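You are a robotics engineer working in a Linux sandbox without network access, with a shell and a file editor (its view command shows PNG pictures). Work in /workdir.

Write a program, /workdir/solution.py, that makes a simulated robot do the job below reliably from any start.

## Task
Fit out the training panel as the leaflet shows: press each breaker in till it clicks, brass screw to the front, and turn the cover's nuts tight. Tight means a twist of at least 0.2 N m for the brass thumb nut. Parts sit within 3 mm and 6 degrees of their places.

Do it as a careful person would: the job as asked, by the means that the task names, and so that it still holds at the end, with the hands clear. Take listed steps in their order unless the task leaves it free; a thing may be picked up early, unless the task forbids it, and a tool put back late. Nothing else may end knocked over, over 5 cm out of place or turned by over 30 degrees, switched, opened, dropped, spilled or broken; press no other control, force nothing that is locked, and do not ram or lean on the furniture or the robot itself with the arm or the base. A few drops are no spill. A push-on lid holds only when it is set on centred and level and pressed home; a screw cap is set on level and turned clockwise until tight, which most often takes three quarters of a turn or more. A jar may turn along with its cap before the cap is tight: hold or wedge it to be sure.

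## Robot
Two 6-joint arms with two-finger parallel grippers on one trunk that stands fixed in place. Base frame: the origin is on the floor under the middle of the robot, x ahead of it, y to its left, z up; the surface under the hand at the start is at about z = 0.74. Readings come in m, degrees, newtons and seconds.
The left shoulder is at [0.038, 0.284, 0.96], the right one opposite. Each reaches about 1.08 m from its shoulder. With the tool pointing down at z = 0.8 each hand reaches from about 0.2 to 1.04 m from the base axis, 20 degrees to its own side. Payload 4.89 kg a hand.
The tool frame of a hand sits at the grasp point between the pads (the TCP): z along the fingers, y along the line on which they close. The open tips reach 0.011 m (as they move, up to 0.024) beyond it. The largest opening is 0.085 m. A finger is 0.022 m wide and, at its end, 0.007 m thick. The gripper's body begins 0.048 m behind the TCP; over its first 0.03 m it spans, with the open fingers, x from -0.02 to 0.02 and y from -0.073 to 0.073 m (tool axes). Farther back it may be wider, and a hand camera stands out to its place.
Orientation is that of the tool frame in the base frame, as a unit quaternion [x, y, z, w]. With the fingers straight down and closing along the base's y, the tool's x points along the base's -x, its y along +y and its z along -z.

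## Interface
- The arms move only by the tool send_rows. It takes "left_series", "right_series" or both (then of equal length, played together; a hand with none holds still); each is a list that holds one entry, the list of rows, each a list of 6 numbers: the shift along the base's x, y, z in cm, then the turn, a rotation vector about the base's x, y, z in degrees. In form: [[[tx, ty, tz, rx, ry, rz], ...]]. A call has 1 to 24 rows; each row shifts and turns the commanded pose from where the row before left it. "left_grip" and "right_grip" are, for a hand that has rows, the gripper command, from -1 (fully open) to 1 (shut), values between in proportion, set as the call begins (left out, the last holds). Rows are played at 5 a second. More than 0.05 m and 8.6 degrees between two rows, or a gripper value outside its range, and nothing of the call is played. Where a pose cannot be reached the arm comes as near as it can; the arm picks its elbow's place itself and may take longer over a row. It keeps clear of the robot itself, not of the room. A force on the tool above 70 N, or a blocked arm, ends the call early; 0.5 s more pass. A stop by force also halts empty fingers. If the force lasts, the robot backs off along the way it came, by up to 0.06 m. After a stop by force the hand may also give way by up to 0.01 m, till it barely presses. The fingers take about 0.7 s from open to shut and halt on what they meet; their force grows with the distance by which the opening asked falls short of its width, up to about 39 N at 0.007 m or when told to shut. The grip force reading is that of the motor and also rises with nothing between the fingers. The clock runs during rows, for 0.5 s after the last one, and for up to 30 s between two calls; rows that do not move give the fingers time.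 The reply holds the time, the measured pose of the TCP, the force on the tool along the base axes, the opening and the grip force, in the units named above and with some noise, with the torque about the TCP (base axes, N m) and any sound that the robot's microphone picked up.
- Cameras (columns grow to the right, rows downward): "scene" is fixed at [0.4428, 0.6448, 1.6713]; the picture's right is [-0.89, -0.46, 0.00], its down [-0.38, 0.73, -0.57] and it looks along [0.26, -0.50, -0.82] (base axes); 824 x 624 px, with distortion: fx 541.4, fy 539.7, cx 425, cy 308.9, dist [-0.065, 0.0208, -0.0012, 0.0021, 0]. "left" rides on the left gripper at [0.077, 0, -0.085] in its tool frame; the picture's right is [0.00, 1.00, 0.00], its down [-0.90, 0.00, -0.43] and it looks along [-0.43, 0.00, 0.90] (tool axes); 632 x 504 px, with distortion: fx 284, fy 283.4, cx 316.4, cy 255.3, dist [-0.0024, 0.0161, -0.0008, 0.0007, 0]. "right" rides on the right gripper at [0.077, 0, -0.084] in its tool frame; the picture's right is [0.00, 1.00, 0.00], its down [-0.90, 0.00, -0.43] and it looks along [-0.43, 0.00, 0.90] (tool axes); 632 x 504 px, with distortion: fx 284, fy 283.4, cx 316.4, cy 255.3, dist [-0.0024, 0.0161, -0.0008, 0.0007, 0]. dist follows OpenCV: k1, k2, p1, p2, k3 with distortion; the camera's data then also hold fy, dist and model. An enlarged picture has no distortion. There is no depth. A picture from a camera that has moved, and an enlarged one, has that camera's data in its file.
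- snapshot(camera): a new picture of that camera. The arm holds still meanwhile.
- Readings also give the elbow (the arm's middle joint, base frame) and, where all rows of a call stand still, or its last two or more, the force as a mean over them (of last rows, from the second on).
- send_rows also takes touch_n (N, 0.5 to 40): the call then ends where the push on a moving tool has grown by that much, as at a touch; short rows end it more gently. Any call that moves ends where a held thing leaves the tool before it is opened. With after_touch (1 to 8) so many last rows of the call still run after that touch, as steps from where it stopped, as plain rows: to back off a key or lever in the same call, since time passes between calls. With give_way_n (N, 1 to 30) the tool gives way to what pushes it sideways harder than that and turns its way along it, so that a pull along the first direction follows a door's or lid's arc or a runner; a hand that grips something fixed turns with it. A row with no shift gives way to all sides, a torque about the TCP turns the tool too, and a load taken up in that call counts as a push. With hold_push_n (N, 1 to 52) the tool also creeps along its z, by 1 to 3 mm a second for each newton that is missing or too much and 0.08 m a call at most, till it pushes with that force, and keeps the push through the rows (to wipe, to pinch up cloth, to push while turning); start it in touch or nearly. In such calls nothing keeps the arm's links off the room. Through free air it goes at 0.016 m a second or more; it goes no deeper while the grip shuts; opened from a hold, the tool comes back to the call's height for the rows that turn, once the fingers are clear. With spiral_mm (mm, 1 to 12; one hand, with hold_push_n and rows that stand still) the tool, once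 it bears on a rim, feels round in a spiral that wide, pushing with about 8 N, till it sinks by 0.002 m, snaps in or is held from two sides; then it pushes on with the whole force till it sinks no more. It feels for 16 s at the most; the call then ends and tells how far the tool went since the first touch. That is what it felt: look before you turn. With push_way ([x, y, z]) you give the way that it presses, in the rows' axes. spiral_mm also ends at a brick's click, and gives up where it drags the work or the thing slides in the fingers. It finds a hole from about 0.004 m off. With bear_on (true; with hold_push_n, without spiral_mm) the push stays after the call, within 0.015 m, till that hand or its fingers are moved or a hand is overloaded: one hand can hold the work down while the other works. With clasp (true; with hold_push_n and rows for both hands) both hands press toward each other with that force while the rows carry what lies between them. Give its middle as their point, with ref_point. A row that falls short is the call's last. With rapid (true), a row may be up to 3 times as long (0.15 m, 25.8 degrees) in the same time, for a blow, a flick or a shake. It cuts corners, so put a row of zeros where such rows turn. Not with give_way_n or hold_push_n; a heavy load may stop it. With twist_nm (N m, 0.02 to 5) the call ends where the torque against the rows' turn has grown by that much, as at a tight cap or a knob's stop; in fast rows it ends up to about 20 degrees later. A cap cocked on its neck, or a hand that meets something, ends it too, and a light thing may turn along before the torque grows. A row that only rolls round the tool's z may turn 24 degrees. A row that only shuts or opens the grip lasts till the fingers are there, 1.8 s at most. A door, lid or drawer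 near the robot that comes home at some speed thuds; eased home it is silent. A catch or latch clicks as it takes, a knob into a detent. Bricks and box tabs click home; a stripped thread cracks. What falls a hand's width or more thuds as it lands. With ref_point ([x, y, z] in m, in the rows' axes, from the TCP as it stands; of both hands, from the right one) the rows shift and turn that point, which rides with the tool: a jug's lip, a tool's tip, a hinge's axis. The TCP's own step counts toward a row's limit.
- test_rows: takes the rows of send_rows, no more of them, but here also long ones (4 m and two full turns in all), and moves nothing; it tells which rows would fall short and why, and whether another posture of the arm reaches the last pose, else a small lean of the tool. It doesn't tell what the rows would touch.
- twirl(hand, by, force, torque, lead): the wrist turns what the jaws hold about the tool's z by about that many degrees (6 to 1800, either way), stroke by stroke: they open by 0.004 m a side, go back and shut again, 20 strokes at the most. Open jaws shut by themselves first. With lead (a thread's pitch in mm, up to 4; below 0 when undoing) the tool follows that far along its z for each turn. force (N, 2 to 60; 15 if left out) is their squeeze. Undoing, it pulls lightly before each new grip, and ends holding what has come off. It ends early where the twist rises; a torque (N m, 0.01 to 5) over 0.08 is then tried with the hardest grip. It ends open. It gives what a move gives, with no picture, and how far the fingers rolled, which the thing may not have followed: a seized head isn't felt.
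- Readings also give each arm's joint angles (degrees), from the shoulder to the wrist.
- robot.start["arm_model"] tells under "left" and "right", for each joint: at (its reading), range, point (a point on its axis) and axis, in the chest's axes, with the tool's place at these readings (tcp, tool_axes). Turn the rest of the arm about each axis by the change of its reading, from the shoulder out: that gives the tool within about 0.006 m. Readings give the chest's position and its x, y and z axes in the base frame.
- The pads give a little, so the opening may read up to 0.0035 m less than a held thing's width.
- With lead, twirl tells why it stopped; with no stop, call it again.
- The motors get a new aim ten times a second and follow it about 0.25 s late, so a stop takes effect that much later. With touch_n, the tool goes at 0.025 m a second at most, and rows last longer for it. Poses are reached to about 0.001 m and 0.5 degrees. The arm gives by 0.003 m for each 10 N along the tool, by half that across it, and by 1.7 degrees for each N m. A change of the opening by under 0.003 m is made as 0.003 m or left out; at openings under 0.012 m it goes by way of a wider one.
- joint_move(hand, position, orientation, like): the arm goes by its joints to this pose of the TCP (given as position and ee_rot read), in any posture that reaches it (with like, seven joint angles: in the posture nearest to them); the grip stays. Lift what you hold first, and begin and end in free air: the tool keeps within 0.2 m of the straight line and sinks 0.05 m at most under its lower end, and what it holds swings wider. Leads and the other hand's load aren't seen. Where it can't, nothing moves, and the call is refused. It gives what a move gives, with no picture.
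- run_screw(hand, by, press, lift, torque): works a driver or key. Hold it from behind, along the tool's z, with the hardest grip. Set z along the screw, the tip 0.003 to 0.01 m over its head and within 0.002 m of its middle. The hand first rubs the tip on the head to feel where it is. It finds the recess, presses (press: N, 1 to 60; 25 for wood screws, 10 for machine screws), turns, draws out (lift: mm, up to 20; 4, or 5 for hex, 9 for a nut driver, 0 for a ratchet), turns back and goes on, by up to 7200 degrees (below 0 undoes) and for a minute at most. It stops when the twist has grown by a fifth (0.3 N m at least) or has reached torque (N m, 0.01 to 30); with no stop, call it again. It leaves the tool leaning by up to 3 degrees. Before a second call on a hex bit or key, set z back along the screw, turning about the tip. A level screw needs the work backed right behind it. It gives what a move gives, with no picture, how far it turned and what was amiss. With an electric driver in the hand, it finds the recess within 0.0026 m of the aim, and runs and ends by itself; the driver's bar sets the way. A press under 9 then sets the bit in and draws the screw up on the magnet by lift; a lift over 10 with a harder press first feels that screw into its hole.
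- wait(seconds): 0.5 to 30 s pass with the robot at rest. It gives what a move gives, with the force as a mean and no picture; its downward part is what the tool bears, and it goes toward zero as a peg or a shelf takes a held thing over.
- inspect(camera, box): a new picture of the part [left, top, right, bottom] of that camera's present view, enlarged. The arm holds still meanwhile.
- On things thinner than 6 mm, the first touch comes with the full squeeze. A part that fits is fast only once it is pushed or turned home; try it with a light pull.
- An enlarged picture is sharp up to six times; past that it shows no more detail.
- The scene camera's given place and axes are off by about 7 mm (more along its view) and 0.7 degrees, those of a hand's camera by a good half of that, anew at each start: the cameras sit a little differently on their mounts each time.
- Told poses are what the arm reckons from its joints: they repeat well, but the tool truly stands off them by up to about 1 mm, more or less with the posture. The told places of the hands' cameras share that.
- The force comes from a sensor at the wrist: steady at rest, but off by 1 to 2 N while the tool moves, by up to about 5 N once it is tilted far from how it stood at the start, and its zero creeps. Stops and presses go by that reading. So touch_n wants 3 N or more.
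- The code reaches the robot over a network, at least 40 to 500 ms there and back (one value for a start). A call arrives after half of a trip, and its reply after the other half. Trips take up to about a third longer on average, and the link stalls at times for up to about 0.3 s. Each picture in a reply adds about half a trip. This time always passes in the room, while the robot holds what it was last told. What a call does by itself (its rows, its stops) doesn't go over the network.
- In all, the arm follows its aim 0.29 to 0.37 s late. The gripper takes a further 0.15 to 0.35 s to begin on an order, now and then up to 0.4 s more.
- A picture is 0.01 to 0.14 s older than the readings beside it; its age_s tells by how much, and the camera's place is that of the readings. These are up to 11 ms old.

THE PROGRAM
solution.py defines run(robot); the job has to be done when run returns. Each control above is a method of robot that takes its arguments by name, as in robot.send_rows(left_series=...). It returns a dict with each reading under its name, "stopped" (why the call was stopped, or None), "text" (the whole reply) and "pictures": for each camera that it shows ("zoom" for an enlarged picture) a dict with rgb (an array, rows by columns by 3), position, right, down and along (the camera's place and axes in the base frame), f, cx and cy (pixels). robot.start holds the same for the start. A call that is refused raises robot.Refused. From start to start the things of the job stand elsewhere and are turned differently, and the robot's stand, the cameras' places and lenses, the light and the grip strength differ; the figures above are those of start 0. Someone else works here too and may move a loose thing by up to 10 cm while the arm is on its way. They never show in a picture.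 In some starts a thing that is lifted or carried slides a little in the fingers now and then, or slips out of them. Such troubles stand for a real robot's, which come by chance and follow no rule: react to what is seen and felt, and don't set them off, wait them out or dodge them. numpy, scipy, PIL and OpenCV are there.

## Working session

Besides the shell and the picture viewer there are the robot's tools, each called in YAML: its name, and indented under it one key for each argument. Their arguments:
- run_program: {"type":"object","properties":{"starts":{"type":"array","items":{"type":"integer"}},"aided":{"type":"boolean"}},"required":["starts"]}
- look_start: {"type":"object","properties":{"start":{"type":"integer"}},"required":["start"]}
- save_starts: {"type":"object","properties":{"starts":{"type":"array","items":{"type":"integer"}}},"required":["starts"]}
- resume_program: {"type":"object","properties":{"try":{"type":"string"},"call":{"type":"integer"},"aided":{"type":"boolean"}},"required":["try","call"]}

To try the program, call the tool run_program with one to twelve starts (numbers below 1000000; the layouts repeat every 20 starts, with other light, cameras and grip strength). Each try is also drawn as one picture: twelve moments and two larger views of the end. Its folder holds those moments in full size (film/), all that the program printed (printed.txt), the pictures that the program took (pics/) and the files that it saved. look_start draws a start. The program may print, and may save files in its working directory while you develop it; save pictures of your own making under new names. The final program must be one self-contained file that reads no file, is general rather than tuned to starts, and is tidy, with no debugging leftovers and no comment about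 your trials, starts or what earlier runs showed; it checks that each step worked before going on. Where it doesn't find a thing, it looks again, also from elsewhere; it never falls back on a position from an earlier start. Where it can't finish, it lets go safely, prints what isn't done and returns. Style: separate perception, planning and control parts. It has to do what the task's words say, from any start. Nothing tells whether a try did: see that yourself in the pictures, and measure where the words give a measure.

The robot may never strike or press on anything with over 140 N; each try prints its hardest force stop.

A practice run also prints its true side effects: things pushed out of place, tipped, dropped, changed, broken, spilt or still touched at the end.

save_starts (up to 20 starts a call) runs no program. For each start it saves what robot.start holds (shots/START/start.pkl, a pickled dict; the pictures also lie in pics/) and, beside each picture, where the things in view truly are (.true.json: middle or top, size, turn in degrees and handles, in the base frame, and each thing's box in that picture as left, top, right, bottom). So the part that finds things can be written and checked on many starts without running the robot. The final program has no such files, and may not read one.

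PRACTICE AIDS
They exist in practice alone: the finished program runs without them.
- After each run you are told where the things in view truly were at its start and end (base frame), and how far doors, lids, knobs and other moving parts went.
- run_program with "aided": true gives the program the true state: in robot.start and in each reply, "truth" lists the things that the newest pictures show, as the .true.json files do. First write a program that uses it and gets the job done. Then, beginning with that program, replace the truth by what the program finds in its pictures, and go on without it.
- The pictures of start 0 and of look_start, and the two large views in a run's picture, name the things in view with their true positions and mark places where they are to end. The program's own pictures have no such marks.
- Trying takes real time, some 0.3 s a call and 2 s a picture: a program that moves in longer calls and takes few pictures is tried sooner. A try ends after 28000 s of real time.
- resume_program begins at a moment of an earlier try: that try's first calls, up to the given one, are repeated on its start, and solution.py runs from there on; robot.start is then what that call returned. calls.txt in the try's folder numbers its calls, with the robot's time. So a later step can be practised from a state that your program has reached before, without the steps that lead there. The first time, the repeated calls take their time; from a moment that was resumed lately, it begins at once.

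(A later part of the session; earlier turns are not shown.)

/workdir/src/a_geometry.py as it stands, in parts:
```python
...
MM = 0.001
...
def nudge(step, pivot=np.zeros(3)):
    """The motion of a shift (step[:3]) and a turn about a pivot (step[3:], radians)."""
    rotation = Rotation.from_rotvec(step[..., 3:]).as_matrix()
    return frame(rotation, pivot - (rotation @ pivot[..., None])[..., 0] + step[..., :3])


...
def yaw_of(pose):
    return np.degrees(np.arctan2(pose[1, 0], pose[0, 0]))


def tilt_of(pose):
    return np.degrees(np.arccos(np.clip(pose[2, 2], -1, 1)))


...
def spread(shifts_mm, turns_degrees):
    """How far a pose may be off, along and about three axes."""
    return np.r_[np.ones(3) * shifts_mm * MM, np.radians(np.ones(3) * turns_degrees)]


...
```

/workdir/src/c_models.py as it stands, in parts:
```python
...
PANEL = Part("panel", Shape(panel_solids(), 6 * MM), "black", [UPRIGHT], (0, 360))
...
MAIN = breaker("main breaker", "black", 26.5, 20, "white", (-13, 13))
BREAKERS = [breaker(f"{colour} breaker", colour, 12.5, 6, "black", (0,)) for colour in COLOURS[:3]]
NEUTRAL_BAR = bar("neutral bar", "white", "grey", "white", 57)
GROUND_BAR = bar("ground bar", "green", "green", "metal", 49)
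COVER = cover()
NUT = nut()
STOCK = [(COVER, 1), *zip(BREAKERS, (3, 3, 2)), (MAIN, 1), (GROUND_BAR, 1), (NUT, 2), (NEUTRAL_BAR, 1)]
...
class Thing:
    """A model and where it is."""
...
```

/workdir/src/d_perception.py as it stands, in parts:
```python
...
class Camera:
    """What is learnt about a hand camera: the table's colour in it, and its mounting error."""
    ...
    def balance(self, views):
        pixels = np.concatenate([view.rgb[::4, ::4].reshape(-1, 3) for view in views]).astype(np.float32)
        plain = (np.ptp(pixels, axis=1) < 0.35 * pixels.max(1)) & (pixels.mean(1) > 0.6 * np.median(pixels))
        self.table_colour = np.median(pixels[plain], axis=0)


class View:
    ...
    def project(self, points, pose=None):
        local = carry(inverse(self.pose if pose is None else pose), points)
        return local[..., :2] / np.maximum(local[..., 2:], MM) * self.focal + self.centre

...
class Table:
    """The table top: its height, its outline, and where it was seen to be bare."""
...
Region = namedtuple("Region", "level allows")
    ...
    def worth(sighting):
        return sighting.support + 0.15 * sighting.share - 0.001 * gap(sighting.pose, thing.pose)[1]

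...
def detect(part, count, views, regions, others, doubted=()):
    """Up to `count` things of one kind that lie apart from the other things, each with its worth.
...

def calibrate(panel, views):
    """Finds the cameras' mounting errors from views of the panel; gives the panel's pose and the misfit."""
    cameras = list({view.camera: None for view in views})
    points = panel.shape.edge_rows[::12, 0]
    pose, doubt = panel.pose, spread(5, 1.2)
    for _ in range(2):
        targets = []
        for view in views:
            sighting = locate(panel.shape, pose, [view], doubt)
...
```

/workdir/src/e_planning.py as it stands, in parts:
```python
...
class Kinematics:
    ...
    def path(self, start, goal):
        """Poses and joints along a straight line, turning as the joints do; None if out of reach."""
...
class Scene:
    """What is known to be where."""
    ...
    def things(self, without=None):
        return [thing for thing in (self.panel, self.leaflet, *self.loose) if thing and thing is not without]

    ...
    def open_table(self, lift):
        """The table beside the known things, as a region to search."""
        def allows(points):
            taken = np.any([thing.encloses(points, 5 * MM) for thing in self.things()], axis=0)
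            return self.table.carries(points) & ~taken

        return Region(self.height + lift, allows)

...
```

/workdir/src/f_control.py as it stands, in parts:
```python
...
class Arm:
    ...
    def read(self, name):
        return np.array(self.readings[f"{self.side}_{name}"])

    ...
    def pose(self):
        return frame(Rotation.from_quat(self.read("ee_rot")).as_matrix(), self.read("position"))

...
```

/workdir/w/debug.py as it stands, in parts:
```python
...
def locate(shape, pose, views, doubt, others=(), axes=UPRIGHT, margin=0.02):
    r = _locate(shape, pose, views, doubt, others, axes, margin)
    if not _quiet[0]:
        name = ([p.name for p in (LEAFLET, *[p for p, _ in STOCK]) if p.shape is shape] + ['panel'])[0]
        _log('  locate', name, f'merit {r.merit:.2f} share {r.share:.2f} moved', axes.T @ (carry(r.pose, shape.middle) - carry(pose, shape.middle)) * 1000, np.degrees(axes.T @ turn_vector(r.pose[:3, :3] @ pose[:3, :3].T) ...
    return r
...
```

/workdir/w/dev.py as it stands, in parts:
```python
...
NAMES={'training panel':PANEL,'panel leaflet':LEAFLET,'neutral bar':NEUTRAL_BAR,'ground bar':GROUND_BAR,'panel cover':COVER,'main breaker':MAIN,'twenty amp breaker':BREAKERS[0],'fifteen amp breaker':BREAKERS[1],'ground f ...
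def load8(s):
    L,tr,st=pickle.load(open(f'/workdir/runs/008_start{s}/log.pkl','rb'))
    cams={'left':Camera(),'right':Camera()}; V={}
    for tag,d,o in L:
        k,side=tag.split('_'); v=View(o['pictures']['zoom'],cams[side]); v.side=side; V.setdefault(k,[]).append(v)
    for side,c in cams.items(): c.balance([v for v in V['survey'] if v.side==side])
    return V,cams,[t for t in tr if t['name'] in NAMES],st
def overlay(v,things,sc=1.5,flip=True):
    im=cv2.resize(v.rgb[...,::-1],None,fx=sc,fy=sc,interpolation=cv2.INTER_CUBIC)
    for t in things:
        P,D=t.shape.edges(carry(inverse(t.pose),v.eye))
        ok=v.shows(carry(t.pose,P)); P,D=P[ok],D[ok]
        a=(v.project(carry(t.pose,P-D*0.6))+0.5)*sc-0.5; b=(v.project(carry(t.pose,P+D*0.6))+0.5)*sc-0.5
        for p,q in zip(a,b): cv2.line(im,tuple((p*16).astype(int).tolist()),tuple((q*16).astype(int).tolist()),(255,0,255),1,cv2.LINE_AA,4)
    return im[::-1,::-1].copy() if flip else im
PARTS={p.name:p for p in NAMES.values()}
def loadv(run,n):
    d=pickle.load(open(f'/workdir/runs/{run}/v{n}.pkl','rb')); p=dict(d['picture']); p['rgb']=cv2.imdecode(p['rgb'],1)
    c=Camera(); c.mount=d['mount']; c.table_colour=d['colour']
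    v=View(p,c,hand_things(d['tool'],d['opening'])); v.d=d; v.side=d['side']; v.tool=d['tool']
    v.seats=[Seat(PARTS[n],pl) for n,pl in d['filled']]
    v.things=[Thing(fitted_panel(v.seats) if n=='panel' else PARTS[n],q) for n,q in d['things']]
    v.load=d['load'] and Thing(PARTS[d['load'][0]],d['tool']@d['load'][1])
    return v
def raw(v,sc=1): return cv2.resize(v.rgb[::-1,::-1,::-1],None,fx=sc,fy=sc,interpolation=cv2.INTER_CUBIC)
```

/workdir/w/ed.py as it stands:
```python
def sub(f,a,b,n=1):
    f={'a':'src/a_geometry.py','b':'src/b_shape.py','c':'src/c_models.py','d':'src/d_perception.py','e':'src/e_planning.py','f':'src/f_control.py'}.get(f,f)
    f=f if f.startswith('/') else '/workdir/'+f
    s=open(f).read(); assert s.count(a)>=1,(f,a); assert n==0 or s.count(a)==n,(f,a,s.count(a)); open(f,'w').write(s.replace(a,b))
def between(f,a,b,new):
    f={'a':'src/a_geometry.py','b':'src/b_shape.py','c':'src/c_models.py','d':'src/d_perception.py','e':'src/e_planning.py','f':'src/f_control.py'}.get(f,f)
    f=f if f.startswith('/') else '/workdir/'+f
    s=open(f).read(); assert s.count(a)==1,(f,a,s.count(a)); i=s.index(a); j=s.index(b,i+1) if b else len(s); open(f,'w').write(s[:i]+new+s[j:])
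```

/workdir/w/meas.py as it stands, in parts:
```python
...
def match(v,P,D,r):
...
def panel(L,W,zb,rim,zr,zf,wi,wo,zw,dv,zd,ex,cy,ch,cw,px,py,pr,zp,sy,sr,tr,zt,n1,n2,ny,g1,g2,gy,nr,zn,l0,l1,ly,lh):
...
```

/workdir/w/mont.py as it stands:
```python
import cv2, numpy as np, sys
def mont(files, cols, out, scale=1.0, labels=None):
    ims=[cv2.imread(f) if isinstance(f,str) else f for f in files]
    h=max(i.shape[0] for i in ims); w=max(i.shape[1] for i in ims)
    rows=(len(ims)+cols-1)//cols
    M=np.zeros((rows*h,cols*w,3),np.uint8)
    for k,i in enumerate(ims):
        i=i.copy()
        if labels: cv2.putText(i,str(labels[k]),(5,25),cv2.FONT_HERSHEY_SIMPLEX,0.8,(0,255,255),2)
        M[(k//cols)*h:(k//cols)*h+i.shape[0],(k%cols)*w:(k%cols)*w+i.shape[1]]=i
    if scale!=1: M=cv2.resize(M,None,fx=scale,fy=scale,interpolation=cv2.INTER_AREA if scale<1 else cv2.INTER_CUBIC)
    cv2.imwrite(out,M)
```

View /tmp/a.png

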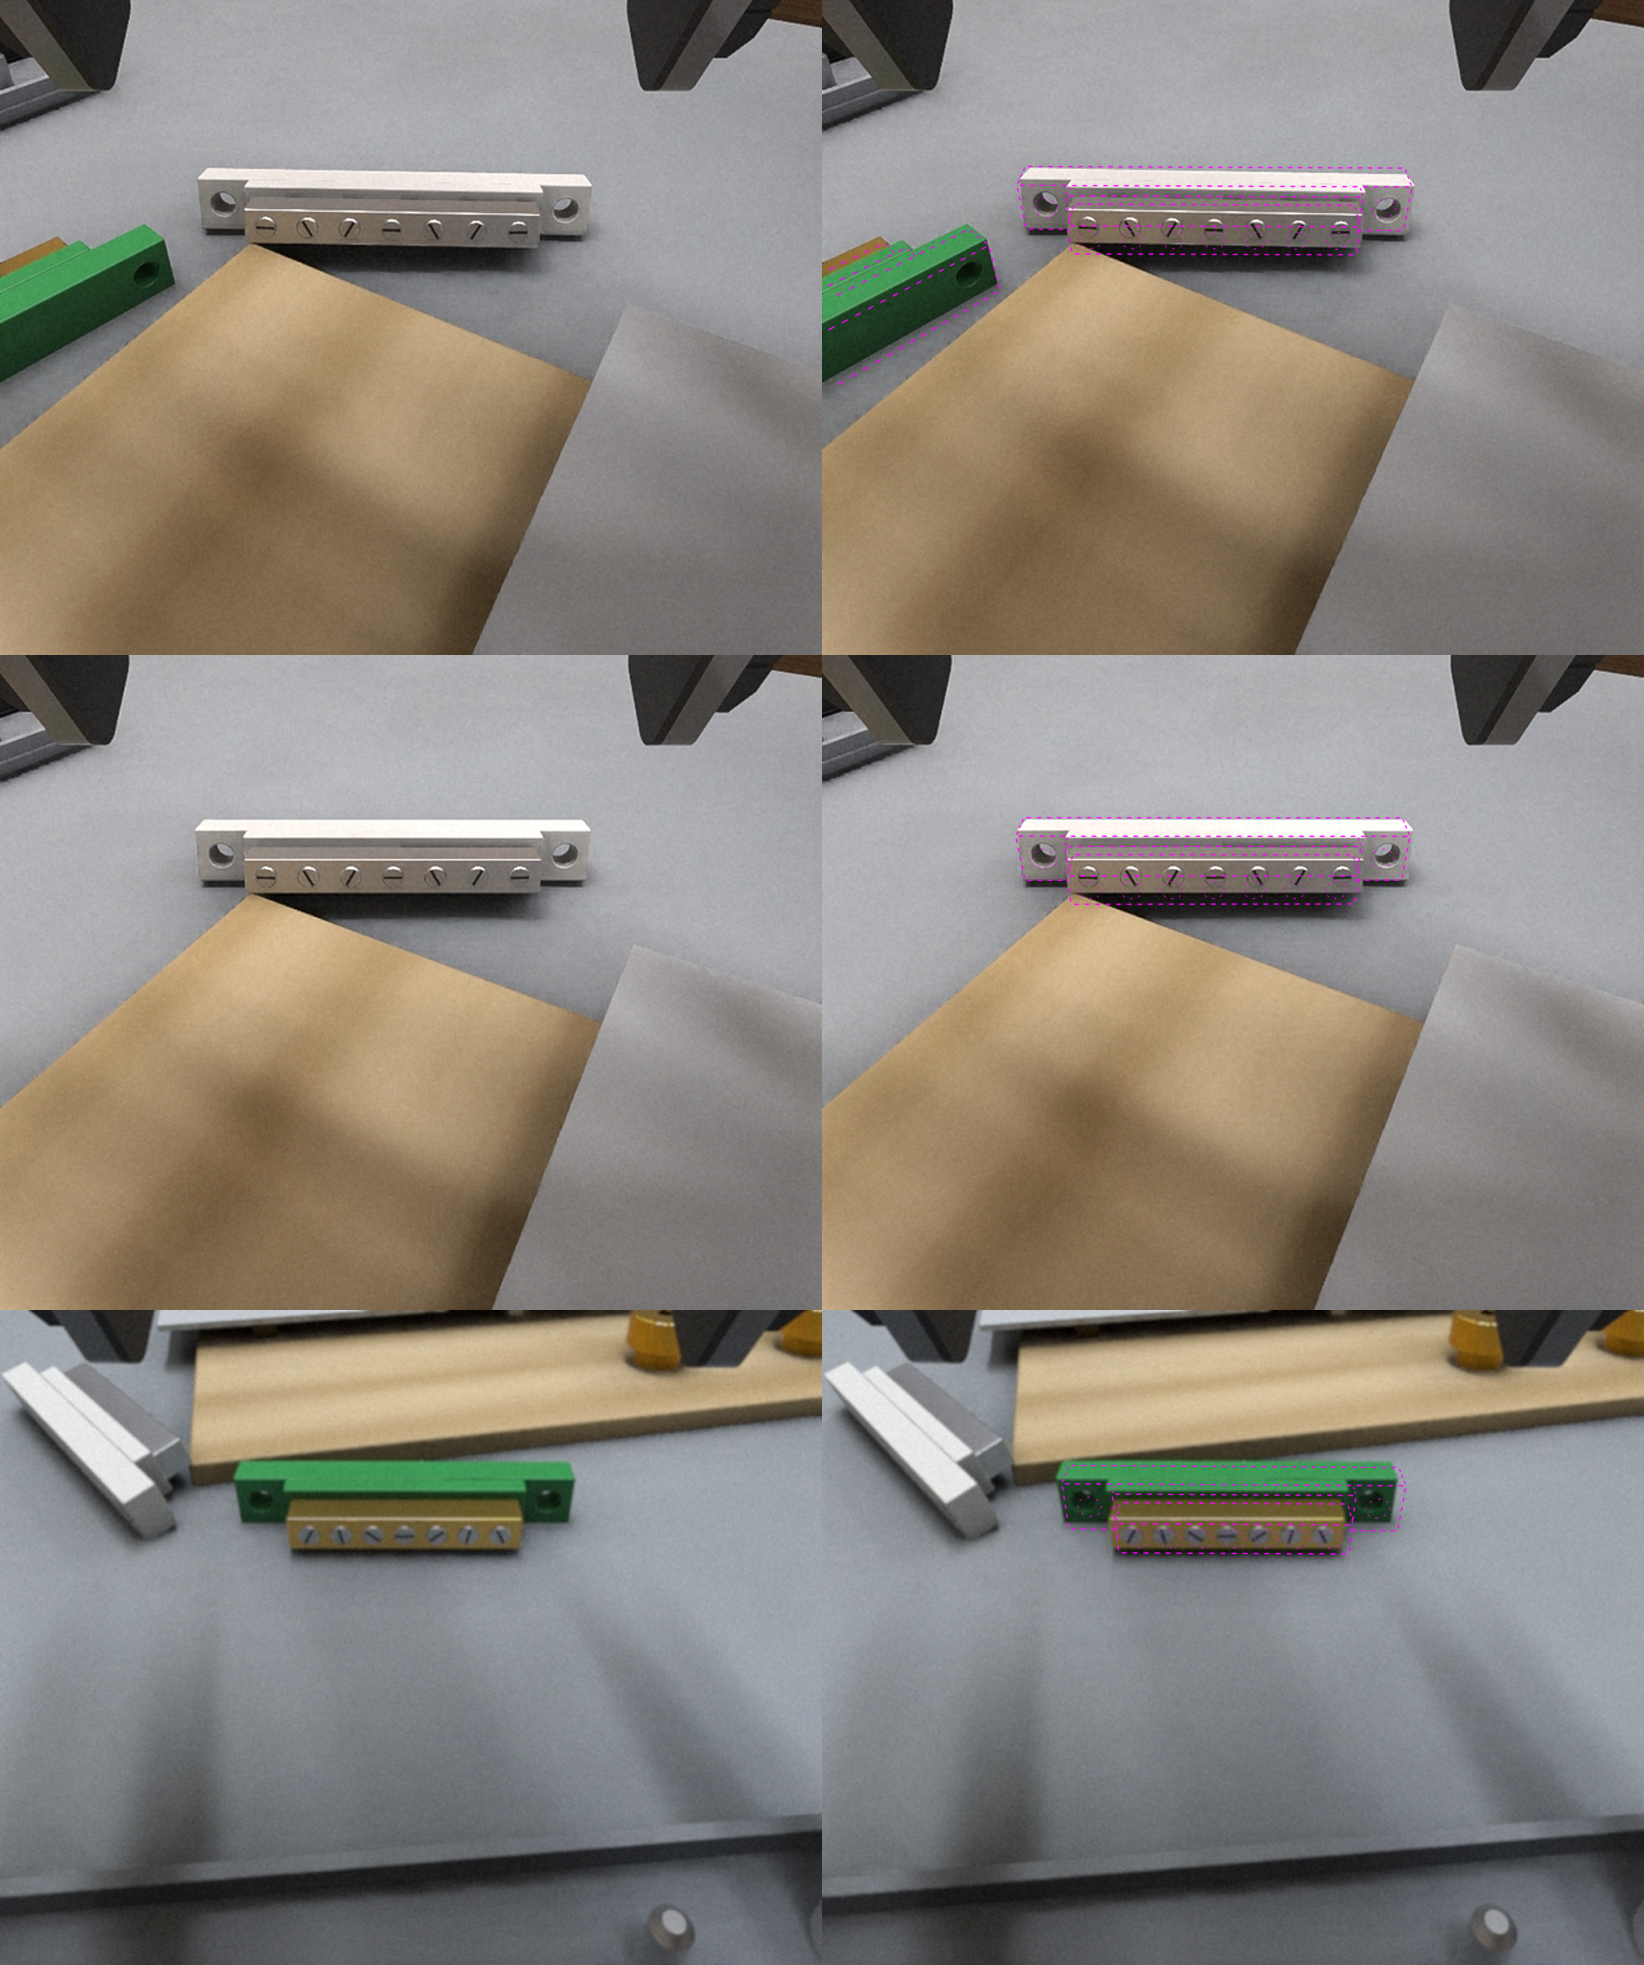

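```bash
cd /workdir; cat w/meas.py | head -60; cat > w/t21.py <<'E'
from dev import *
R='012_start24'
ims=[]
for n,part in ((98,NEUTRAL_BAR),(64,GROUND_BAR)):
    v=loadv(R,n); th=[t for t in v.things if t.part is part][0]
    best=max((locate(part.shape,nudge(np.r_[0,0,0,th.pose[:3,0]*np.radians(a)],th.middle)@th.pose,[v],spread(4,4)) for a in (-20,-10,0,10,20)),key=lambda s:s.support)
    th.pose=best.pose; print(best.merit,best.support,tilt_of(best.pose),th.middle,th.bottom)
    a,b=raw(v,4),overlay(v,[th],4)
    c=(v.size-v.project(th.middle))*4; x,y=int(c[0]),int(c[1])
    ims+=[i[y-190:y+190,x-700:x+700] for i in (a,b)]
cv2.imwrite('/tmp/a.png',np.vstack(ims))
E
cd w; python3 t21.py
```

```text
import sys; sys.path.insert(0,'/workdir/w')
exec(open('/workdir/src/a_geometry.py').read()); exec(open('/workdir/src/b_shape.py').read())
import ba, pickle
from mont import mont
np.set_printoptions(suppress=True,precision=3,linewidth=150)
XL=ba.p6(np.r_[np.array([0.06,-0.88,-3.0])*MM,np.radians([-0.24,0.82,-0.34])])
XR=ba.p6(np.r_[np.array([0.0,0,0])*MM,np.radians([0,0,0])])
def proj(v,P): 
    q=carry(inverse(v['cam']),P); return q[:,:2]/q[:,2:]*v['f']+v['c']
def match(v,P,D,r):
    uv=proj(v,P); t=proj(v,P+D)-uv; L=np.linalg.norm(t,axis=1); n=np.c_[-t[:,1],t[:,0]]/L[:,None]
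    s=np.arange(-r-1,r+1.01,0.5)
    G=uv[:,None,None]+s[None,:,None,None]*n[:,None,None]+np.linspace(-1,1,5)[None,None,:,None]*t[:,None,None]
    im=cv2.GaussianBlur(v['rgb'].astype(np.float32),(0,0),0.6)
    G=G.astype(np.float32).reshape(len(P),-1,2)
    pr=cv2.remap(im,G[...,0],G[...,1],cv2.INTER_LINEAR).reshape(len(P),len(s),5,3).mean(2)
    g=np.linalg.norm(pr[:,2:]-pr[:,:-2],axis=2)/(pr[:,1:-1].mean(2)+20); s=s[1:-1]
    pk=(g[:,1:-1]>g[:,:-2])&(g[:,1:-1]>=g[:,2:])
    sc=np.where(pk,g[:,1:-1]/(g[:,1:-1]+0.08)*np.exp(-(s[1:-1]/r)**2),0)
    k=sc.argmax(1)+1; i=np.arange(len(P)); a,b,c=g[i,k-1],g[i,k],g[i,k+1]
    off=s[k]+0.25*(a-c)/np.minimum(a-2*b+c,-1e-9)
    ok=(sc.max(1)>0.25)&(uv[:,0]>5)&(uv[:,1]>5)&(uv[:,0]<626)&(uv[:,1]<498)&(L>0.15)
    return uv+off[:,None]*n,n,ok,sc.max(1)
def owner(shape,P):
    out=[]
    for p in P:
        best=None
        for j,s in enumerate(shape.solids):
            m=(s.low+s.high)/2; h=(s.high-s.low)/2; d=np.abs(p-m)
            if s.round: on=abs(np.hypot(d[0],d[1])-h[0])<1e-7 and d[2]<=h[2]+1e-7
            else: on=(np.abs(d-h)<1e-7).sum()>=2 and (d<=h+1e-7).all()
            if on: best=(j,(p-s.low)/np.maximum(s.high-s.low,1e-12))
        out.append(best)
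    return np.array([o[0] for o in out]),np.array([o[1] for o in out])
def measure(make,par,insts,V,radii=(8,6,4,3,2,2),fixed=(),spacing=4*MM,free=(0,1,2,5),camshift=False):
    """insts: list of poses"""
    names=[k for k in par if k not in fixed]; par=dict(par); insts=list(insts)
    for r in radii:
        sh=Shape(make(**par),spacing); obs=[]
        for a,T in enumerate(insts):
            for b,v in enumerate(V):
                P,D=sh.edges(carry(inverse(T),v['cam'][:3,3]))
                W=carry(T,P); vis=np.ones(len(P),bool)
                for c,T2 in enumerate(insts):
                    if c!=a: vis&=~sh.hides(carry(inverse(T2),W),carry(inverse(T2),v['cam'][:3,3]),1*MM)
                P,D,W=P[vis],D[vis],W[vis]
                if not len(P): continue
                e,n,ok,w=match(v,W,D@T[:3,:3].T,r)
                if ok.sum()<3: continue
                j,fr=owner(sh,P[ok]); obs.append((a,b,j,fr,e[ok],n[ok],w[ok]))
        nf=len(free); N=len(names)
        def unpack(x):
            p=dict(par); p.update(zip(names,x[:N])); Ts=[]
            for a,T in enumerate(insts):
                st=np.zeros(6); st[list(free)]=x[N+a*nf:N+a*nf+nf]; st*=[MM,MM,MM,0.01,0.01,0.01]; Ts.append(nudged(T,st,T[:3,3]))
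            return p,Ts,x[N+len(insts)*nf:].reshape(-1,2)
        def res(x):
            p,Ts,cs=unpack(x); so=make(**p); lo=np.array([s.low for s in so]); hi=np.array([s.high for s in so]); out=[]
            for a,b,j,fr,e,n,w in obs:
                out.append(((proj(V[b],carry(Ts[a],lo[j]+fr*(hi[j]-lo[j])))+cs[b]-e)*n).sum(1)*w)
0.4741300714146667 0.8115685881048351 76.4415410460081 [0.546 0.245 0.75 ] 0.7397662545813245
0.8821761519164708 0.897467176569725 92.22325033913464 [0.636 0.183 0.747] 0.7387585669474839
```

View /tmp/a.png

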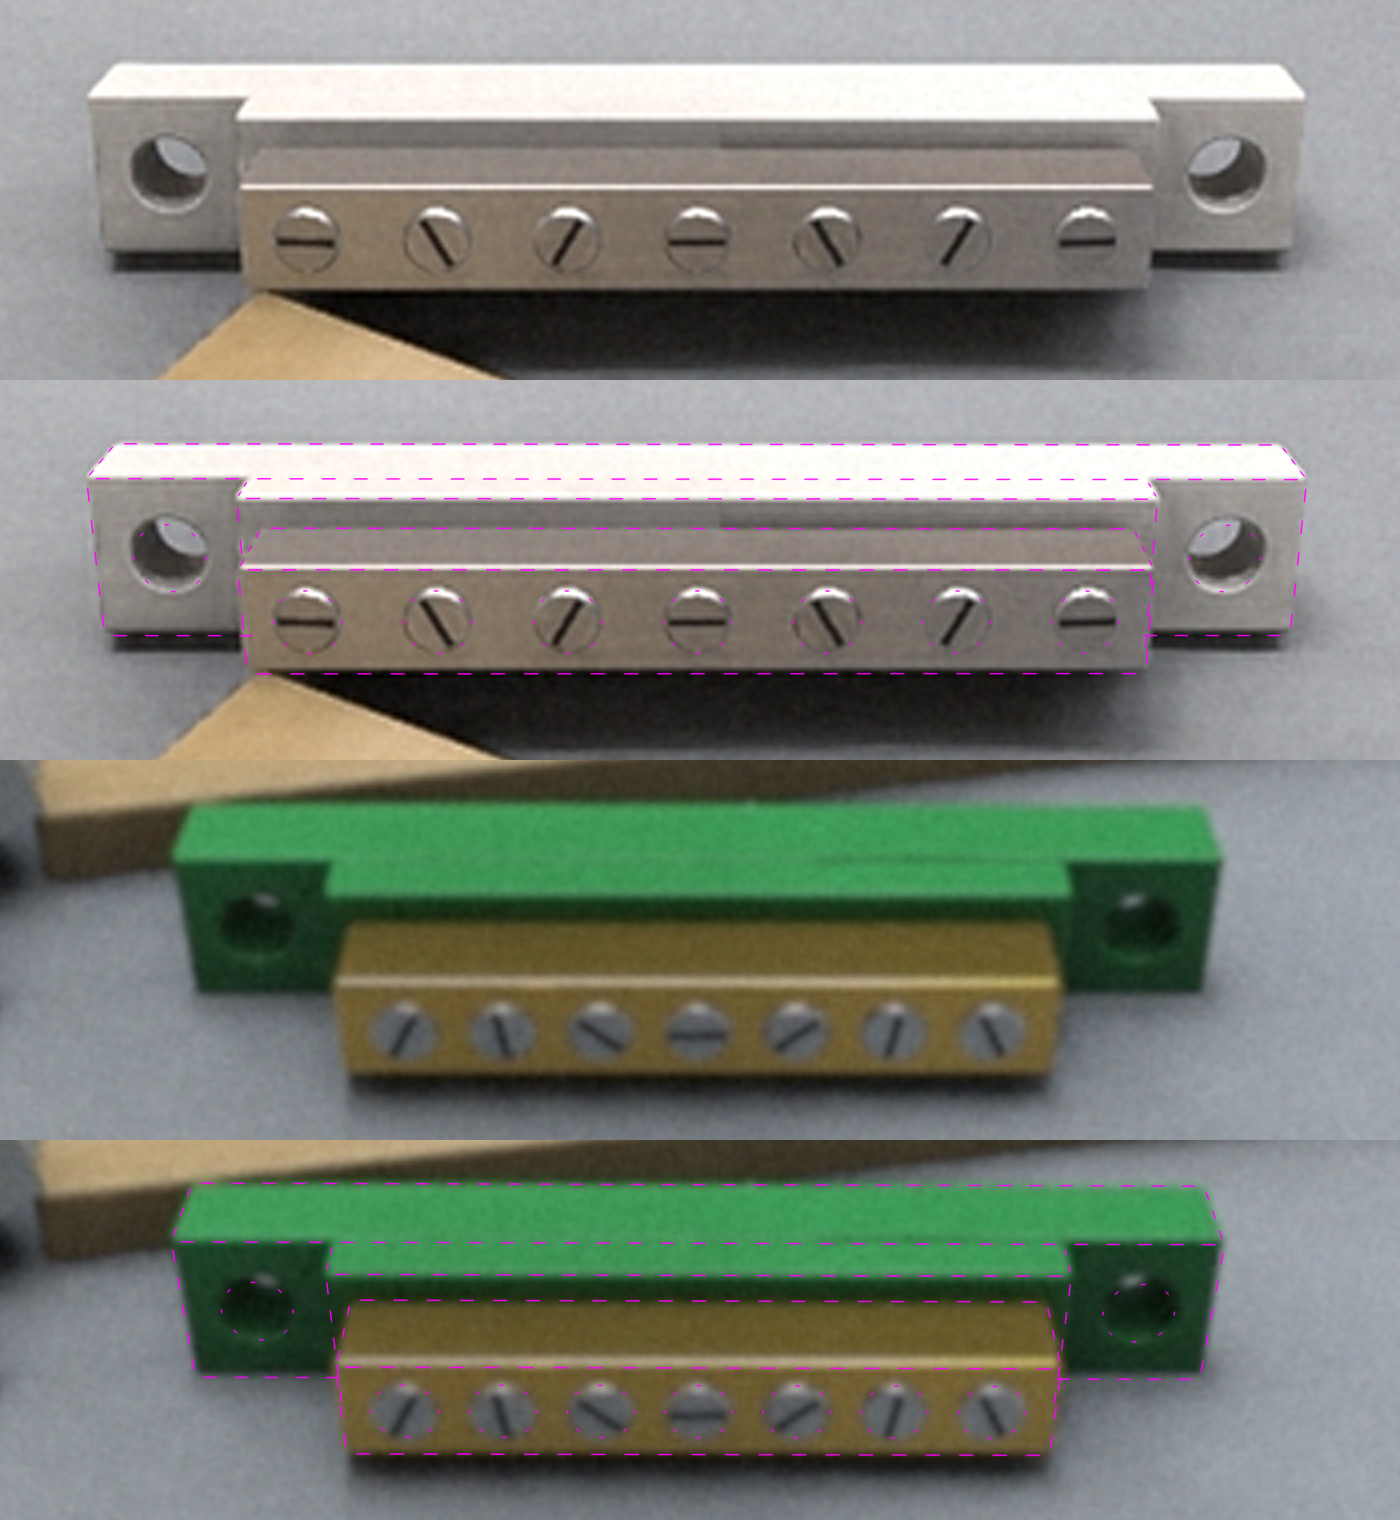

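```bash
cd /workdir; cat w/t1.py w/par.sh; ls shots/5; python3 -c "
import json,glob
for f in sorted(glob.glob('shots/5/**/*.true.json',recursive=True)):
    d=json.load(open(f)); print(f, type(d)); print(str(d)[:900])
"; for r in runs/009* runs/01*; do echo $r $(ls $r/v*.pkl | wc -l) $(grep -c calibrate $r/log.txt); done; df -h /workdir | tail -1
```

```text
from dev import *
for s in map(int,sys.argv[1:]):
    V,cams,tr,st=load8(s); t0=time.time(); sc=Scene(); sc.table=table=Table(V['survey'],0.74); out=[]
    for part,n in [(PANEL,1),(LEAFLET,1)]+STOCK:
        PER=np.ptp(part.yaws) if part is not LEAFLET else 360
        views=V['leafwide']+V['survey'] if part is LEAFLET else V['survey']
        reg=Region(0.74,table.carries) if part is PANEL else Region(0.744,lambda p:~sc.panel.encloses(p,5*MM)) if part is LEAFLET else sc.open_table(0.015 if part is COVER else 0.006)
        R=detect(part,n+1,views,[reg],sc.things())
        T=[t for t in tr if NAMES[t['name']] is part]; txt=[]
        for th,w in R[:n]:
            if part is PANEL: sc.panel=th
            elif part is LEAFLET: sc.leaflet=th
            else: sc.loose.append(th)
            t=min(T,key=lambda t:np.linalg.norm(t['centre']-th.middle))
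            e=np.linalg.norm(t['centre']-th.middle)*1000; y=(yaw_of(th.pose)-t['yaw']+PER/2)%PER-PER/2
            bad=(e>(30 if part is LEAFLET else 8 if part is PANEL else 3.5)) or (t['tilt']<45 and abs(y)>3) or (part is not LEAFLET and abs(tilt_of(th.pose)-t['tilt'])>5)
            txt.append(f"{w*100:.0f}"+(f"[e{e:.0f} y{y:.0f} t{tilt_of(th.pose):.0f}/{t['tilt']}]" if bad else ''))
        out.append(part.name[:4]+' '+' '.join(txt)+'/'+(f'{R[n][1]*100:.0f}' if len(R)>n else '-'))
        if part is LEAFLET:
            P=sc.panel; P.pose=frame(turn(EZ,yaw_of(P.pose)),P.pose[:3,3]); P.pose,rms,k=calibrate(P,V['cal'])
            lf=locate(LEAFLET.shape,sc.leaflet.pose,V['leaf'],spread(8,2)); sc.leaflet.pose=lf.pose
            sc.table=Table(V['survey'],P.pose[2,3])
    print(s,f'{time.time()-t0:.0f}s',' | '.join(out))
    pickle.dump(([(t.part.name,t.pose) for t in sc.things()],{k:c.mount for k,c in cams.items()}),open(f'/tmp/k{s}.pkl','wb'))
#!/bin/bash
# usage: par.sh script starts...
s=$1; shift
export OMP_NUM_THREADS=1 OPENBLAS_NUM_THREADS=1
printf "%s\n" "$@" | xargs -P2 -I{} sh -c "python3 $s {} > /tmp/out_{}.txt 2>&1"
for i in "$@"; do cat /tmp/out_$i.txt; done
pics
start.pkl
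shots/5/pics/000_left.true.json <class 'dict'>
{'time_s': 0.0, 'things': [{'name': 'training panel', 'centre': [0.563, -0.03, 0.776], 'size': [0.332, 0.16, 0.073], 'yaw': 161.0, 'tilt': 0, 'foot_top_z': [0.74, 0.813], 'box': [128, 12, 317, 329]}, {'name': 'neutral bar', 'centre': [0.545, 0.278, 0.762], 'size': [0.114, 0.016, 0.026], 'yaw': 1.0, 'tilt': 0, 'foot_top_z': [0.749, 0.775], 'box': [445, 134, 481, 229]}, {'name': 'ground bar', 'centre': [0.423, 0.204, 0.753], 'size': [0.098, 0.016, 0.026], 'yaw': -7.0, 'tilt': 0, 'foot_top_z': [0.74, 0.766], 'box': [395, 9, 436, 120]}, {'name': 'panel cover', 'centre': [0.618, 0.391, 0.774], 'size': [0.328, 0.156, 0.033], 'yaw': 1.0, 'tilt': 0, 'foot_top_z': [0.758, 0.791], 'box': [456, 95, 649, 338]}, {'name': 'main breaker', 'centre': [0.661, -0.233, 0.783], 'size': [0.053, 0.076, 0.068], 'yaw': -91.0, 'tilt': 0, 'foot_top_z': [0.749, 0.817], 'box': [19, 241, 112, 307]}, {'name': 'twenty 
shots/5/pics/000_right.true.json <class 'dict'>
{'time_s': 0.0, 'things': [{'name': 'training panel', 'centre': [0.563, -0.03, 0.776], 'size': [0.332, 0.16, 0.073], 'yaw': 161.0, 'tilt': 0, 'foot_top_z': [0.74, 0.813], 'box': [476, 111, 648, 380]}, {'name': 'neutral bar', 'centre': [0.545, 0.278, 0.762], 'size': [0.114, 0.016, 0.026], 'yaw': 1.0, 'tilt': 0, 'foot_top_z': [0.749, 0.775]}, {'name': 'ground bar', 'centre': [0.423, 0.204, 0.753], 'size': [0.098, 0.016, 0.026], 'yaw': -7.0, 'tilt': 0, 'foot_top_z': [0.74, 0.766]}, {'name': 'panel cover', 'centre': [0.618, 0.391, 0.774], 'size': [0.328, 0.156, 0.033], 'yaw': 1.0, 'tilt': 0, 'foot_top_z': [0.758, 0.791]}, {'name': 'main breaker', 'centre': [0.661, -0.233, 0.783], 'size': [0.053, 0.076, 0.068], 'yaw': -91.0, 'tilt': 0, 'foot_top_z': [0.749, 0.817], 'box': [404, 296, 449, 356]}, {'name':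 'twenty amp breaker', 'centre': [0.541, -0.268, 0.783], 'size': [0.025, 0.076, 0.068], 'ya
shots/5/pics/000_scene.true.json <class 'dict'>
{'time_s': 0.0, 'things': [{'name': 'training panel', 'centre': [0.563, -0.03, 0.776], 'size': [0.332, 0.16, 0.073], 'yaw': 161.0, 'tilt': 0, 'foot_top_z': [0.74, 0.813], 'box': [225, 279, 523, 377]}, {'name': 'neutral bar', 'centre': [0.545, 0.278, 0.762], 'size': [0.114, 0.016, 0.026], 'yaw': 1.0, 'tilt': 0, 'foot_top_z': [0.749, 0.775], 'box': [263, 263, 339, 287]}, {'name': 'ground bar', 'centre': [0.423, 0.204, 0.753], 'size': [0.098, 0.016, 0.026], 'yaw': -7.0, 'tilt': 0, 'foot_top_z': [0.74, 0.766], 'box': [193, 289, 264, 314]}, {'name': 'panel cover', 'centre': [0.618, 0.391, 0.774], 'size': [0.328, 0.156, 0.033], 'yaw': 1.0, 'tilt': 0, 'foot_top_z': [0.758, 0.791], 'box': [222, 235, 437, 277]}, {'name': 'main breaker', 'centre': [0.661, -0.233, 0.783], 'size': [0.053, 0.076, 0.068], 'yaw': -91.0, 'tilt': 0, 'foot_top_z': [0.749, 0.817], 'box': [489, 326, 580, 411]}, {'name': 'tw
runs/009_start4 125 1
runs/010_start11 94 1
runs/010_start2 94 1
runs/010_start7 87 1
runs/010_start8 87 1
runs/011_start20 8 0
runs/011_start21 91 1
runs/011_start23 9 0
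runs/011_start24 21 0
runs/011_start25 8 0
runs/011_start26 84 1
runs/011_start29 8 0
runs/011_start30 82 1
runs/011_start33 6 0
runs/011_start34 22 1
runs/011_start35 82 1
runs/011_start36 8 0
runs/012_start20 52 1
runs/012_start23 338 1
runs/012_start24 275 1
runs/012_start25 203 2
runs/012_start29 138 1
runs/012_start34 165 1
/dev/vda        252G  4.0G   78G   5% /
```

```bash
cd /workdir; cat >> w/dev.py <<'E'
import json,re
def truth(s):
    out=[]
    for f in glob.glob(f'/workdir/shots/{s%20}/pics/000_*.true.json'):
        for t in json.load(open(f))['things']:
            if t['name'] in NAMES and not any(o['name']==t['name'] and o['centre']==t['centre'] for o in out): out.append(t)
    return out
def vn(R,call): return int([l for l in open(f'/workdir/runs/{R}/log.txt') if re.match(rf'\s*{call} .*view',l)][0].split()[-1])
def runstart(R): return int(R.split('start')[1])
def survey_of(R,calibrated):
    """first survey of a run"""
    if R.startswith('008'):
        V,cams,tr,st=load8(runstart(R))
        if calibrated:
            for k,m in pickle.load(open(f'/workdir/w/k/k{runstart(R)}.pkl','rb'))[1].items(): cams[k].mount=m
        return V['survey']
    L=open(f'/workdir/runs/{R}/log.txt').read().split('\n'); n=0
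    for l in L:
        if 'detect' in l: break
        n+=' view ' in l
    V=[loadv(R,k) for k in range(n)]; cams={'left':Camera(),'right':Camera()}
    for v in V: v.camera=cams[v.side]
    for side,c in cams.items(): c.balance([v for v in V if v.side==side])
    if calibrated:
        l=[l for l in L if 'calibrate' in l][-1]
        for side,a in zip(('left','right'),re.findall(r'array\((\[.*?\])\)',l)):
            a=np.array(eval(a)); cams[side].mount=nudge(np.r_[a[:3]*MM,np.radians(a[3:])])
    return V
E
mkdir -p w/k; cp /tmp/k*.pkl w/k/; ls w/k; cat > w/t22.py <<'E'
from dev import *
for R in sys.argv[1:]:
    V=survey_of(R,False); t=[t for t in truth(runstart(R)) if t['name']=='training panel'][0]
    t0=time.time(); table=Table(V,0.74)
    f=find_panel(PANEL,V,Region(0.74,table.carries)) if 'find_panel' in globals() else detect(PANEL,1,V,[Region(0.74,table.carries)],[])
    th,w=f[0]; print(R,len(V),f'{w:.2f} e{np.linalg.norm(th.middle-t["centre"])*1000:.0f} y{(yaw_of(th.pose)-t["yaw"]+180)%360-180:.1f} {time.time()-t0:.0f}s')
E
ls -d runs/008* runs/009* runs/01* | sed 's/runs.//' | grep -v 011_start33 > w/surveys.txt; cd w; time ./par.sh t22.py $(cat surveys.txt)
```

```text
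k0.pkl
k1.pkl
k10.pkl
k13.pkl
k14.pkl
k15.pkl
k16.pkl
k4.pkl
k5.pkl
k6.pkl
008_start0 8 0.50 e6 y0.6 16s
008_start1 8 0.59 e4 y-0.4 6s
008_start10 8 0.63 e12 y0.1 6s
008_start13 8 0.48 e7 y-0.2 19s
008_start14 8 0.71 e3 y-0.4 6s
008_start15 8 0.61 e4 y0.2 6s
008_start16 8 0.57 e6 y-0.0 6s
008_start4 8 0.52 e3 y0.2 5s
008_start5 8 0.63 e7 y0.3 6s
008_start6 8 0.65 e3 y-0.2 6s
009_start4 8 0.59 e3 y0.1 6s
010_start11 8 0.57 e10 y-0.2 5s
010_start2 8 0.46 e8 y0.3 19s
010_start7 8 0.55 e4 y0.5 5s
010_start8 8 0.43 e12 y0.7 20s
011_start20 8 0.59 e11 y0.7 6s
011_start21 8 0.70 e6 y0.1 7s
011_start23 8 0.52 e7 y0.5 7s
011_start24 8 0.51 e7 y-0.0 6s
011_start25 8 0.33 e5 y0.7 17s
011_start26 8 0.41 e5 y0.0 18s
011_start29 8 0.54 e6 y0.4 6s
011_start30 8 0.36 e6 y0.1 19s
011_start34 8 0.53 e5 y-0.2 6s
011_start35 8 0.49 e8 y0.3 19s
011_start36 8 0.40 e11 y-0.0 17s
012_start20 8 0.61 e11 y0.7 6s
012_start23 8 0.57 e8 y0.5 6s
012_start24 8 0.62 e7 y0.0 5s
012_start25 8 0.35 e4 y0.0 17s
012_start29 8 0.56 e6 y0.3 6s
012_start34 8 0.51 e7 y-0.1 6s
real	2m42.474s
user	5m17.329s
sys	0m3.258s
```

```bash
cd /workdir/w; cat > /tmp/e.py <<'E'
import sys; sys.path.insert(0,'/workdir/w')
from ed import *
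sub('d','''def calibrate(panel, views):''','''def find_panel(part, views, region):
    """The panel and its worth. Each camera is asked by itself, as the two disagree until they are calibrated."""
    found = [detect(part, 1, [view for view in views if view.camera is camera], [region], [])
             for camera in {view.camera: None for view in views}]
    return max(itertools.chain(*found), key=lambda pair: pair[1], default=(None, 0))


def calibrate(panel, views):''')
sub('w/t22.py',"f=find_panel(PANEL,V,Region(0.74,table.carries)) if 'find_panel' in globals() else detect(PANEL,1,V,[Region(0.74,table.carries)],[])","f=[find_panel(PANEL,V,Region(0.74,table.carries))]")
E
python3 /tmp/e.py; time ./par.sh t22.py $(cat surveys.txt)
```

```text
008_start0 8 0.82 e3 y0.3 7s
008_start1 8 0.77 e4 y0.1 8s
008_start10 8 0.84 e10 y-0.1 7s
008_start13 8 0.80 e7 y-0.2 8s
008_start14 8 0.83 e4 y-0.3 7s
008_start15 8 0.80 e4 y0.1 8s
008_start16 8 0.80 e6 y-0.0 8s
008_start4 8 0.79 e3 y0.2 7s
008_start5 8 0.81 e6 y0.3 7s
008_start6 8 0.82 e3 y-0.2 7s
009_start4 8 0.79 e3 y0.1 6s
010_start11 8 0.82 e3 y-0.4 5s
010_start2 8 0.80 e8 y0.2 7s
010_start7 8 0.74 e5 y0.5 6s
010_start8 8 0.74 e7 y0.7 7s
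011_start20 8 0.77 e8 y0.3 6s
011_start21 8 0.70 e6 y0.1 8s
011_start23 8 0.77 e4 y-0.1 7s
011_start24 8 0.83 e7 y0.0 16s
011_start25 8 0.75 e11 y0.1 6s
011_start26 8 0.75 e5 y0.0 7s
011_start29 8 0.79 e9 y0.6 8s
011_start30 8 0.80 e16 y-0.2 7s
011_start34 8 0.72 e8 y-0.1 7s
011_start35 8 0.79 e11 y0.3 7s
011_start36 8 0.85 e8 y0.1 7s
012_start20 8 0.77 e8 y0.3 6s
012_start23 8 0.76 e4 y-0.1 8s
012_start24 8 0.82 e7 y0.0 17s
012_start25 8 0.74 e11 y0.1 6s
012_start29 8 0.78 e9 y0.6 8s
012_start34 8 0.73 e8 y-0.2 7s
real	2m10.045s
user	4m13.224s
sys	0m2.951s
```

```bash
cd /workdir/w; cat > t23.py <<'E'
from dev import *
def fixtures(R):
    if R.startswith('008'): T=pickle.load(open(f'/workdir/w/k/k{runstart(R)}.pkl','rb'))[0]
    else:
        for l in open(f'/workdir/runs/{R}/log.txt'):
            if 'MOVE' in l: break
            if ' view ' in l: n=int(l.split()[-1])
        n+=os.path.exists(f'/workdir/runs/{R}/v{n+1}.pkl')
        T=pickle.load(open(f'/workdir/runs/{R}/v{n}.pkl','rb'))['things']
    return [Thing(PARTS[n],p) for n,p in T if n in('panel','leaflet')]
if __name__=='__main__':
  for R in sys.argv[1:]:
    V=survey_of(R,True); tr=truth(runstart(R)); sc=Scene(); sc.panel,sc.leaflet=fixtures(R); sc.table=Table(V,sc.panel.pose[2,3]); out=[]; t0=time.time()
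    for part,n in STOCK:
        PER=np.ptp(part.yaws)
        F=detect(part,n+(part in(MAIN,NEUTRAL_BAR,GROUND_BAR,NUT,BREAKERS[2])),V,[sc.open_table(0.015 if part is COVER else 0.006)],sc.things())
        T=[t for t in tr if NAMES[t['name']] is part]; txt=[]
        for th,w in F[:n]:
            sc.loose.append(th)
            t=min(T,key=lambda t:np.linalg.norm(t['centre']-th.middle))
            e=np.linalg.norm(t['centre']-th.middle)*1000; y=(yaw_of(th.pose)-t['yaw']+PER/2)%PER-PER/2
            bad=(e>6) or (t['tilt']<45 and abs(y)>4) or (abs(tilt_of(th.pose)-t['tilt'])>6)
            txt.append(f"{w*100:.0f}"+(f"[e{e:.0f} y{y:.0f} t{tilt_of(th.pose):.0f}/{t['tilt']}]" if bad else ''))
        out.append(part.name[:4]+' '+' '.join(txt)+(f'/{F[n][1]*100:.0f}' if len(F)>n else ''))
    print(R[:3],runstart(R),f'{time.time()-t0:.0f}s',' | '.join(out))
E
for r in $(cat surveys.txt); do if [[ $r == 008* ]] || grep -q calibrate ../runs/$r/log.txt; then echo $r; fi; done > calibrated.txt; time ./par.sh t23.py $(cat calibrated.txt) | tee /tmp/base23.txt
```

```text
Still running in the background as job /tmp/bash_jobs.1000/cd6725290cc6 (pid 28690).
```

```bash
cd /workdir; for r in runs/009* runs/01*; do grep -H -B3 "slipped" $r/log.txt | cut -c1-230; done; sed -n '/^ 197 /,/^ 212 /p' runs/012_start24/log.txt | cut -c1-200; grep -A40 "did not close" runs/012_start34/log.txt | grep "detect main"
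```

```text
runs/012_start34/log.txt- 485 1486.2     l send_ 2 {} at [-232.4  195.7   59.2] F [-0.1 -0.2 -0.3] w 41.2   
runs/012_start34/log.txt- 486 1488.5     l send_ 6 {'touch_n': 7} at [-232.7  195.1   39. ] F [ 0.  -0.5  0.3] w 41.2   
runs/012_start34/log.txt- 487 1490.1     l send_ 1 {'left_grip': 1.0} at [-232.6  195.1   39.3] F [-0.3 -0.4  0.8] w 25.6   
runs/012_start34/log.txt: 488 1492.1 MISHAP ('the thumb nut slipped from the grip',)
 197  527.0   view 70
 197  527.0   locate ground bar merit 0.86 share 1.00 moved [-3.   1.3 -3.4] [ 1.9 -1.1 -0.4]
 198  528.6     r send_ 3 {} at [ 73.5 103.   81.3] F [0.8 0.6 1.4] w 81.1   
 199  531.7     r send_ 12 {'touch_n': 7} at [ 69.6 129.8  38.8] F [0.7 0.7 1. ] w 81.1   
 200  532.8     r send_ 2 {} at [ 69.9 128.3  37.9] F [0.9 0.6 0.9] w 81.1   
 201  534.7     r send_ 6 {'touch_n': 7} at [ 68.7 139.2  20. ] F [ 0.7 -0.5  0.9] w 81.1   
 202  536.9     r send_ 1 {'right_grip': 1.0} at [ 68.9 139.   20.8] F [ 0.2 -0.7  4. ] w 64.1   
 203  539.2     r send_ 8 {} at [ 68.5 138.9 121.2] F [ 0.6  0.  -0.4] w 64.1   
 204  543.3     r send_ 21 {} at [-249.7  139.9  141.5] F [ 1.3 -2.  -2.8] w 64.1   
 205  544.6     r send_ 7 {} at [-250.9  139.8  144. ] F [ 1.4 -2.5 -2.8] w 64.1   
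 206  546.0     r send_ 7 {} at [-250.8  139.8  143.9] F [ 1.2 -2.4 -2.7] w 64.1   
 206  546.0 MISHAP ('the right arm did not get where it should',)
 207  551.5     r send_ 24 {'touch_n': 5} at [-250.6  139.8  139.3] F [ 1.  -2.5 -2.5] w 64.1   
 208  557.0     r send_ 24 {'touch_n': 5} at [-250.6  139.8  139.3] F [ 1.2 -2.5 -2.5] w 64.1   
 209  560.2     r send_ 13 {'touch_n': 5} at [-250.6  139.8  139.3] F [ 1.2 -2.4 -2.4] w 64.1   
 210  561.5     r send_ 1 {'right_grip': -0.91} at [-250.6  139.8  139.2] F [ 1.1 -3.  -1.6] w 81.1 ['thud']  
 211  562.4     r send_ 10 {} at [-250.6  139.8  139.2] F [ 1.1 -3.  -1.5] w 81.1   
 212  567.6     r send_ 22 {'right_grip': -1.0} at [-135.3 -323.3  348.9] F [ 0.7  0.7 -0.4] w 85.2   
 195  524.9 detect main breaker 20.7s [(0.53, [563.0, 83.0, 774.0], -61, 0)]
```

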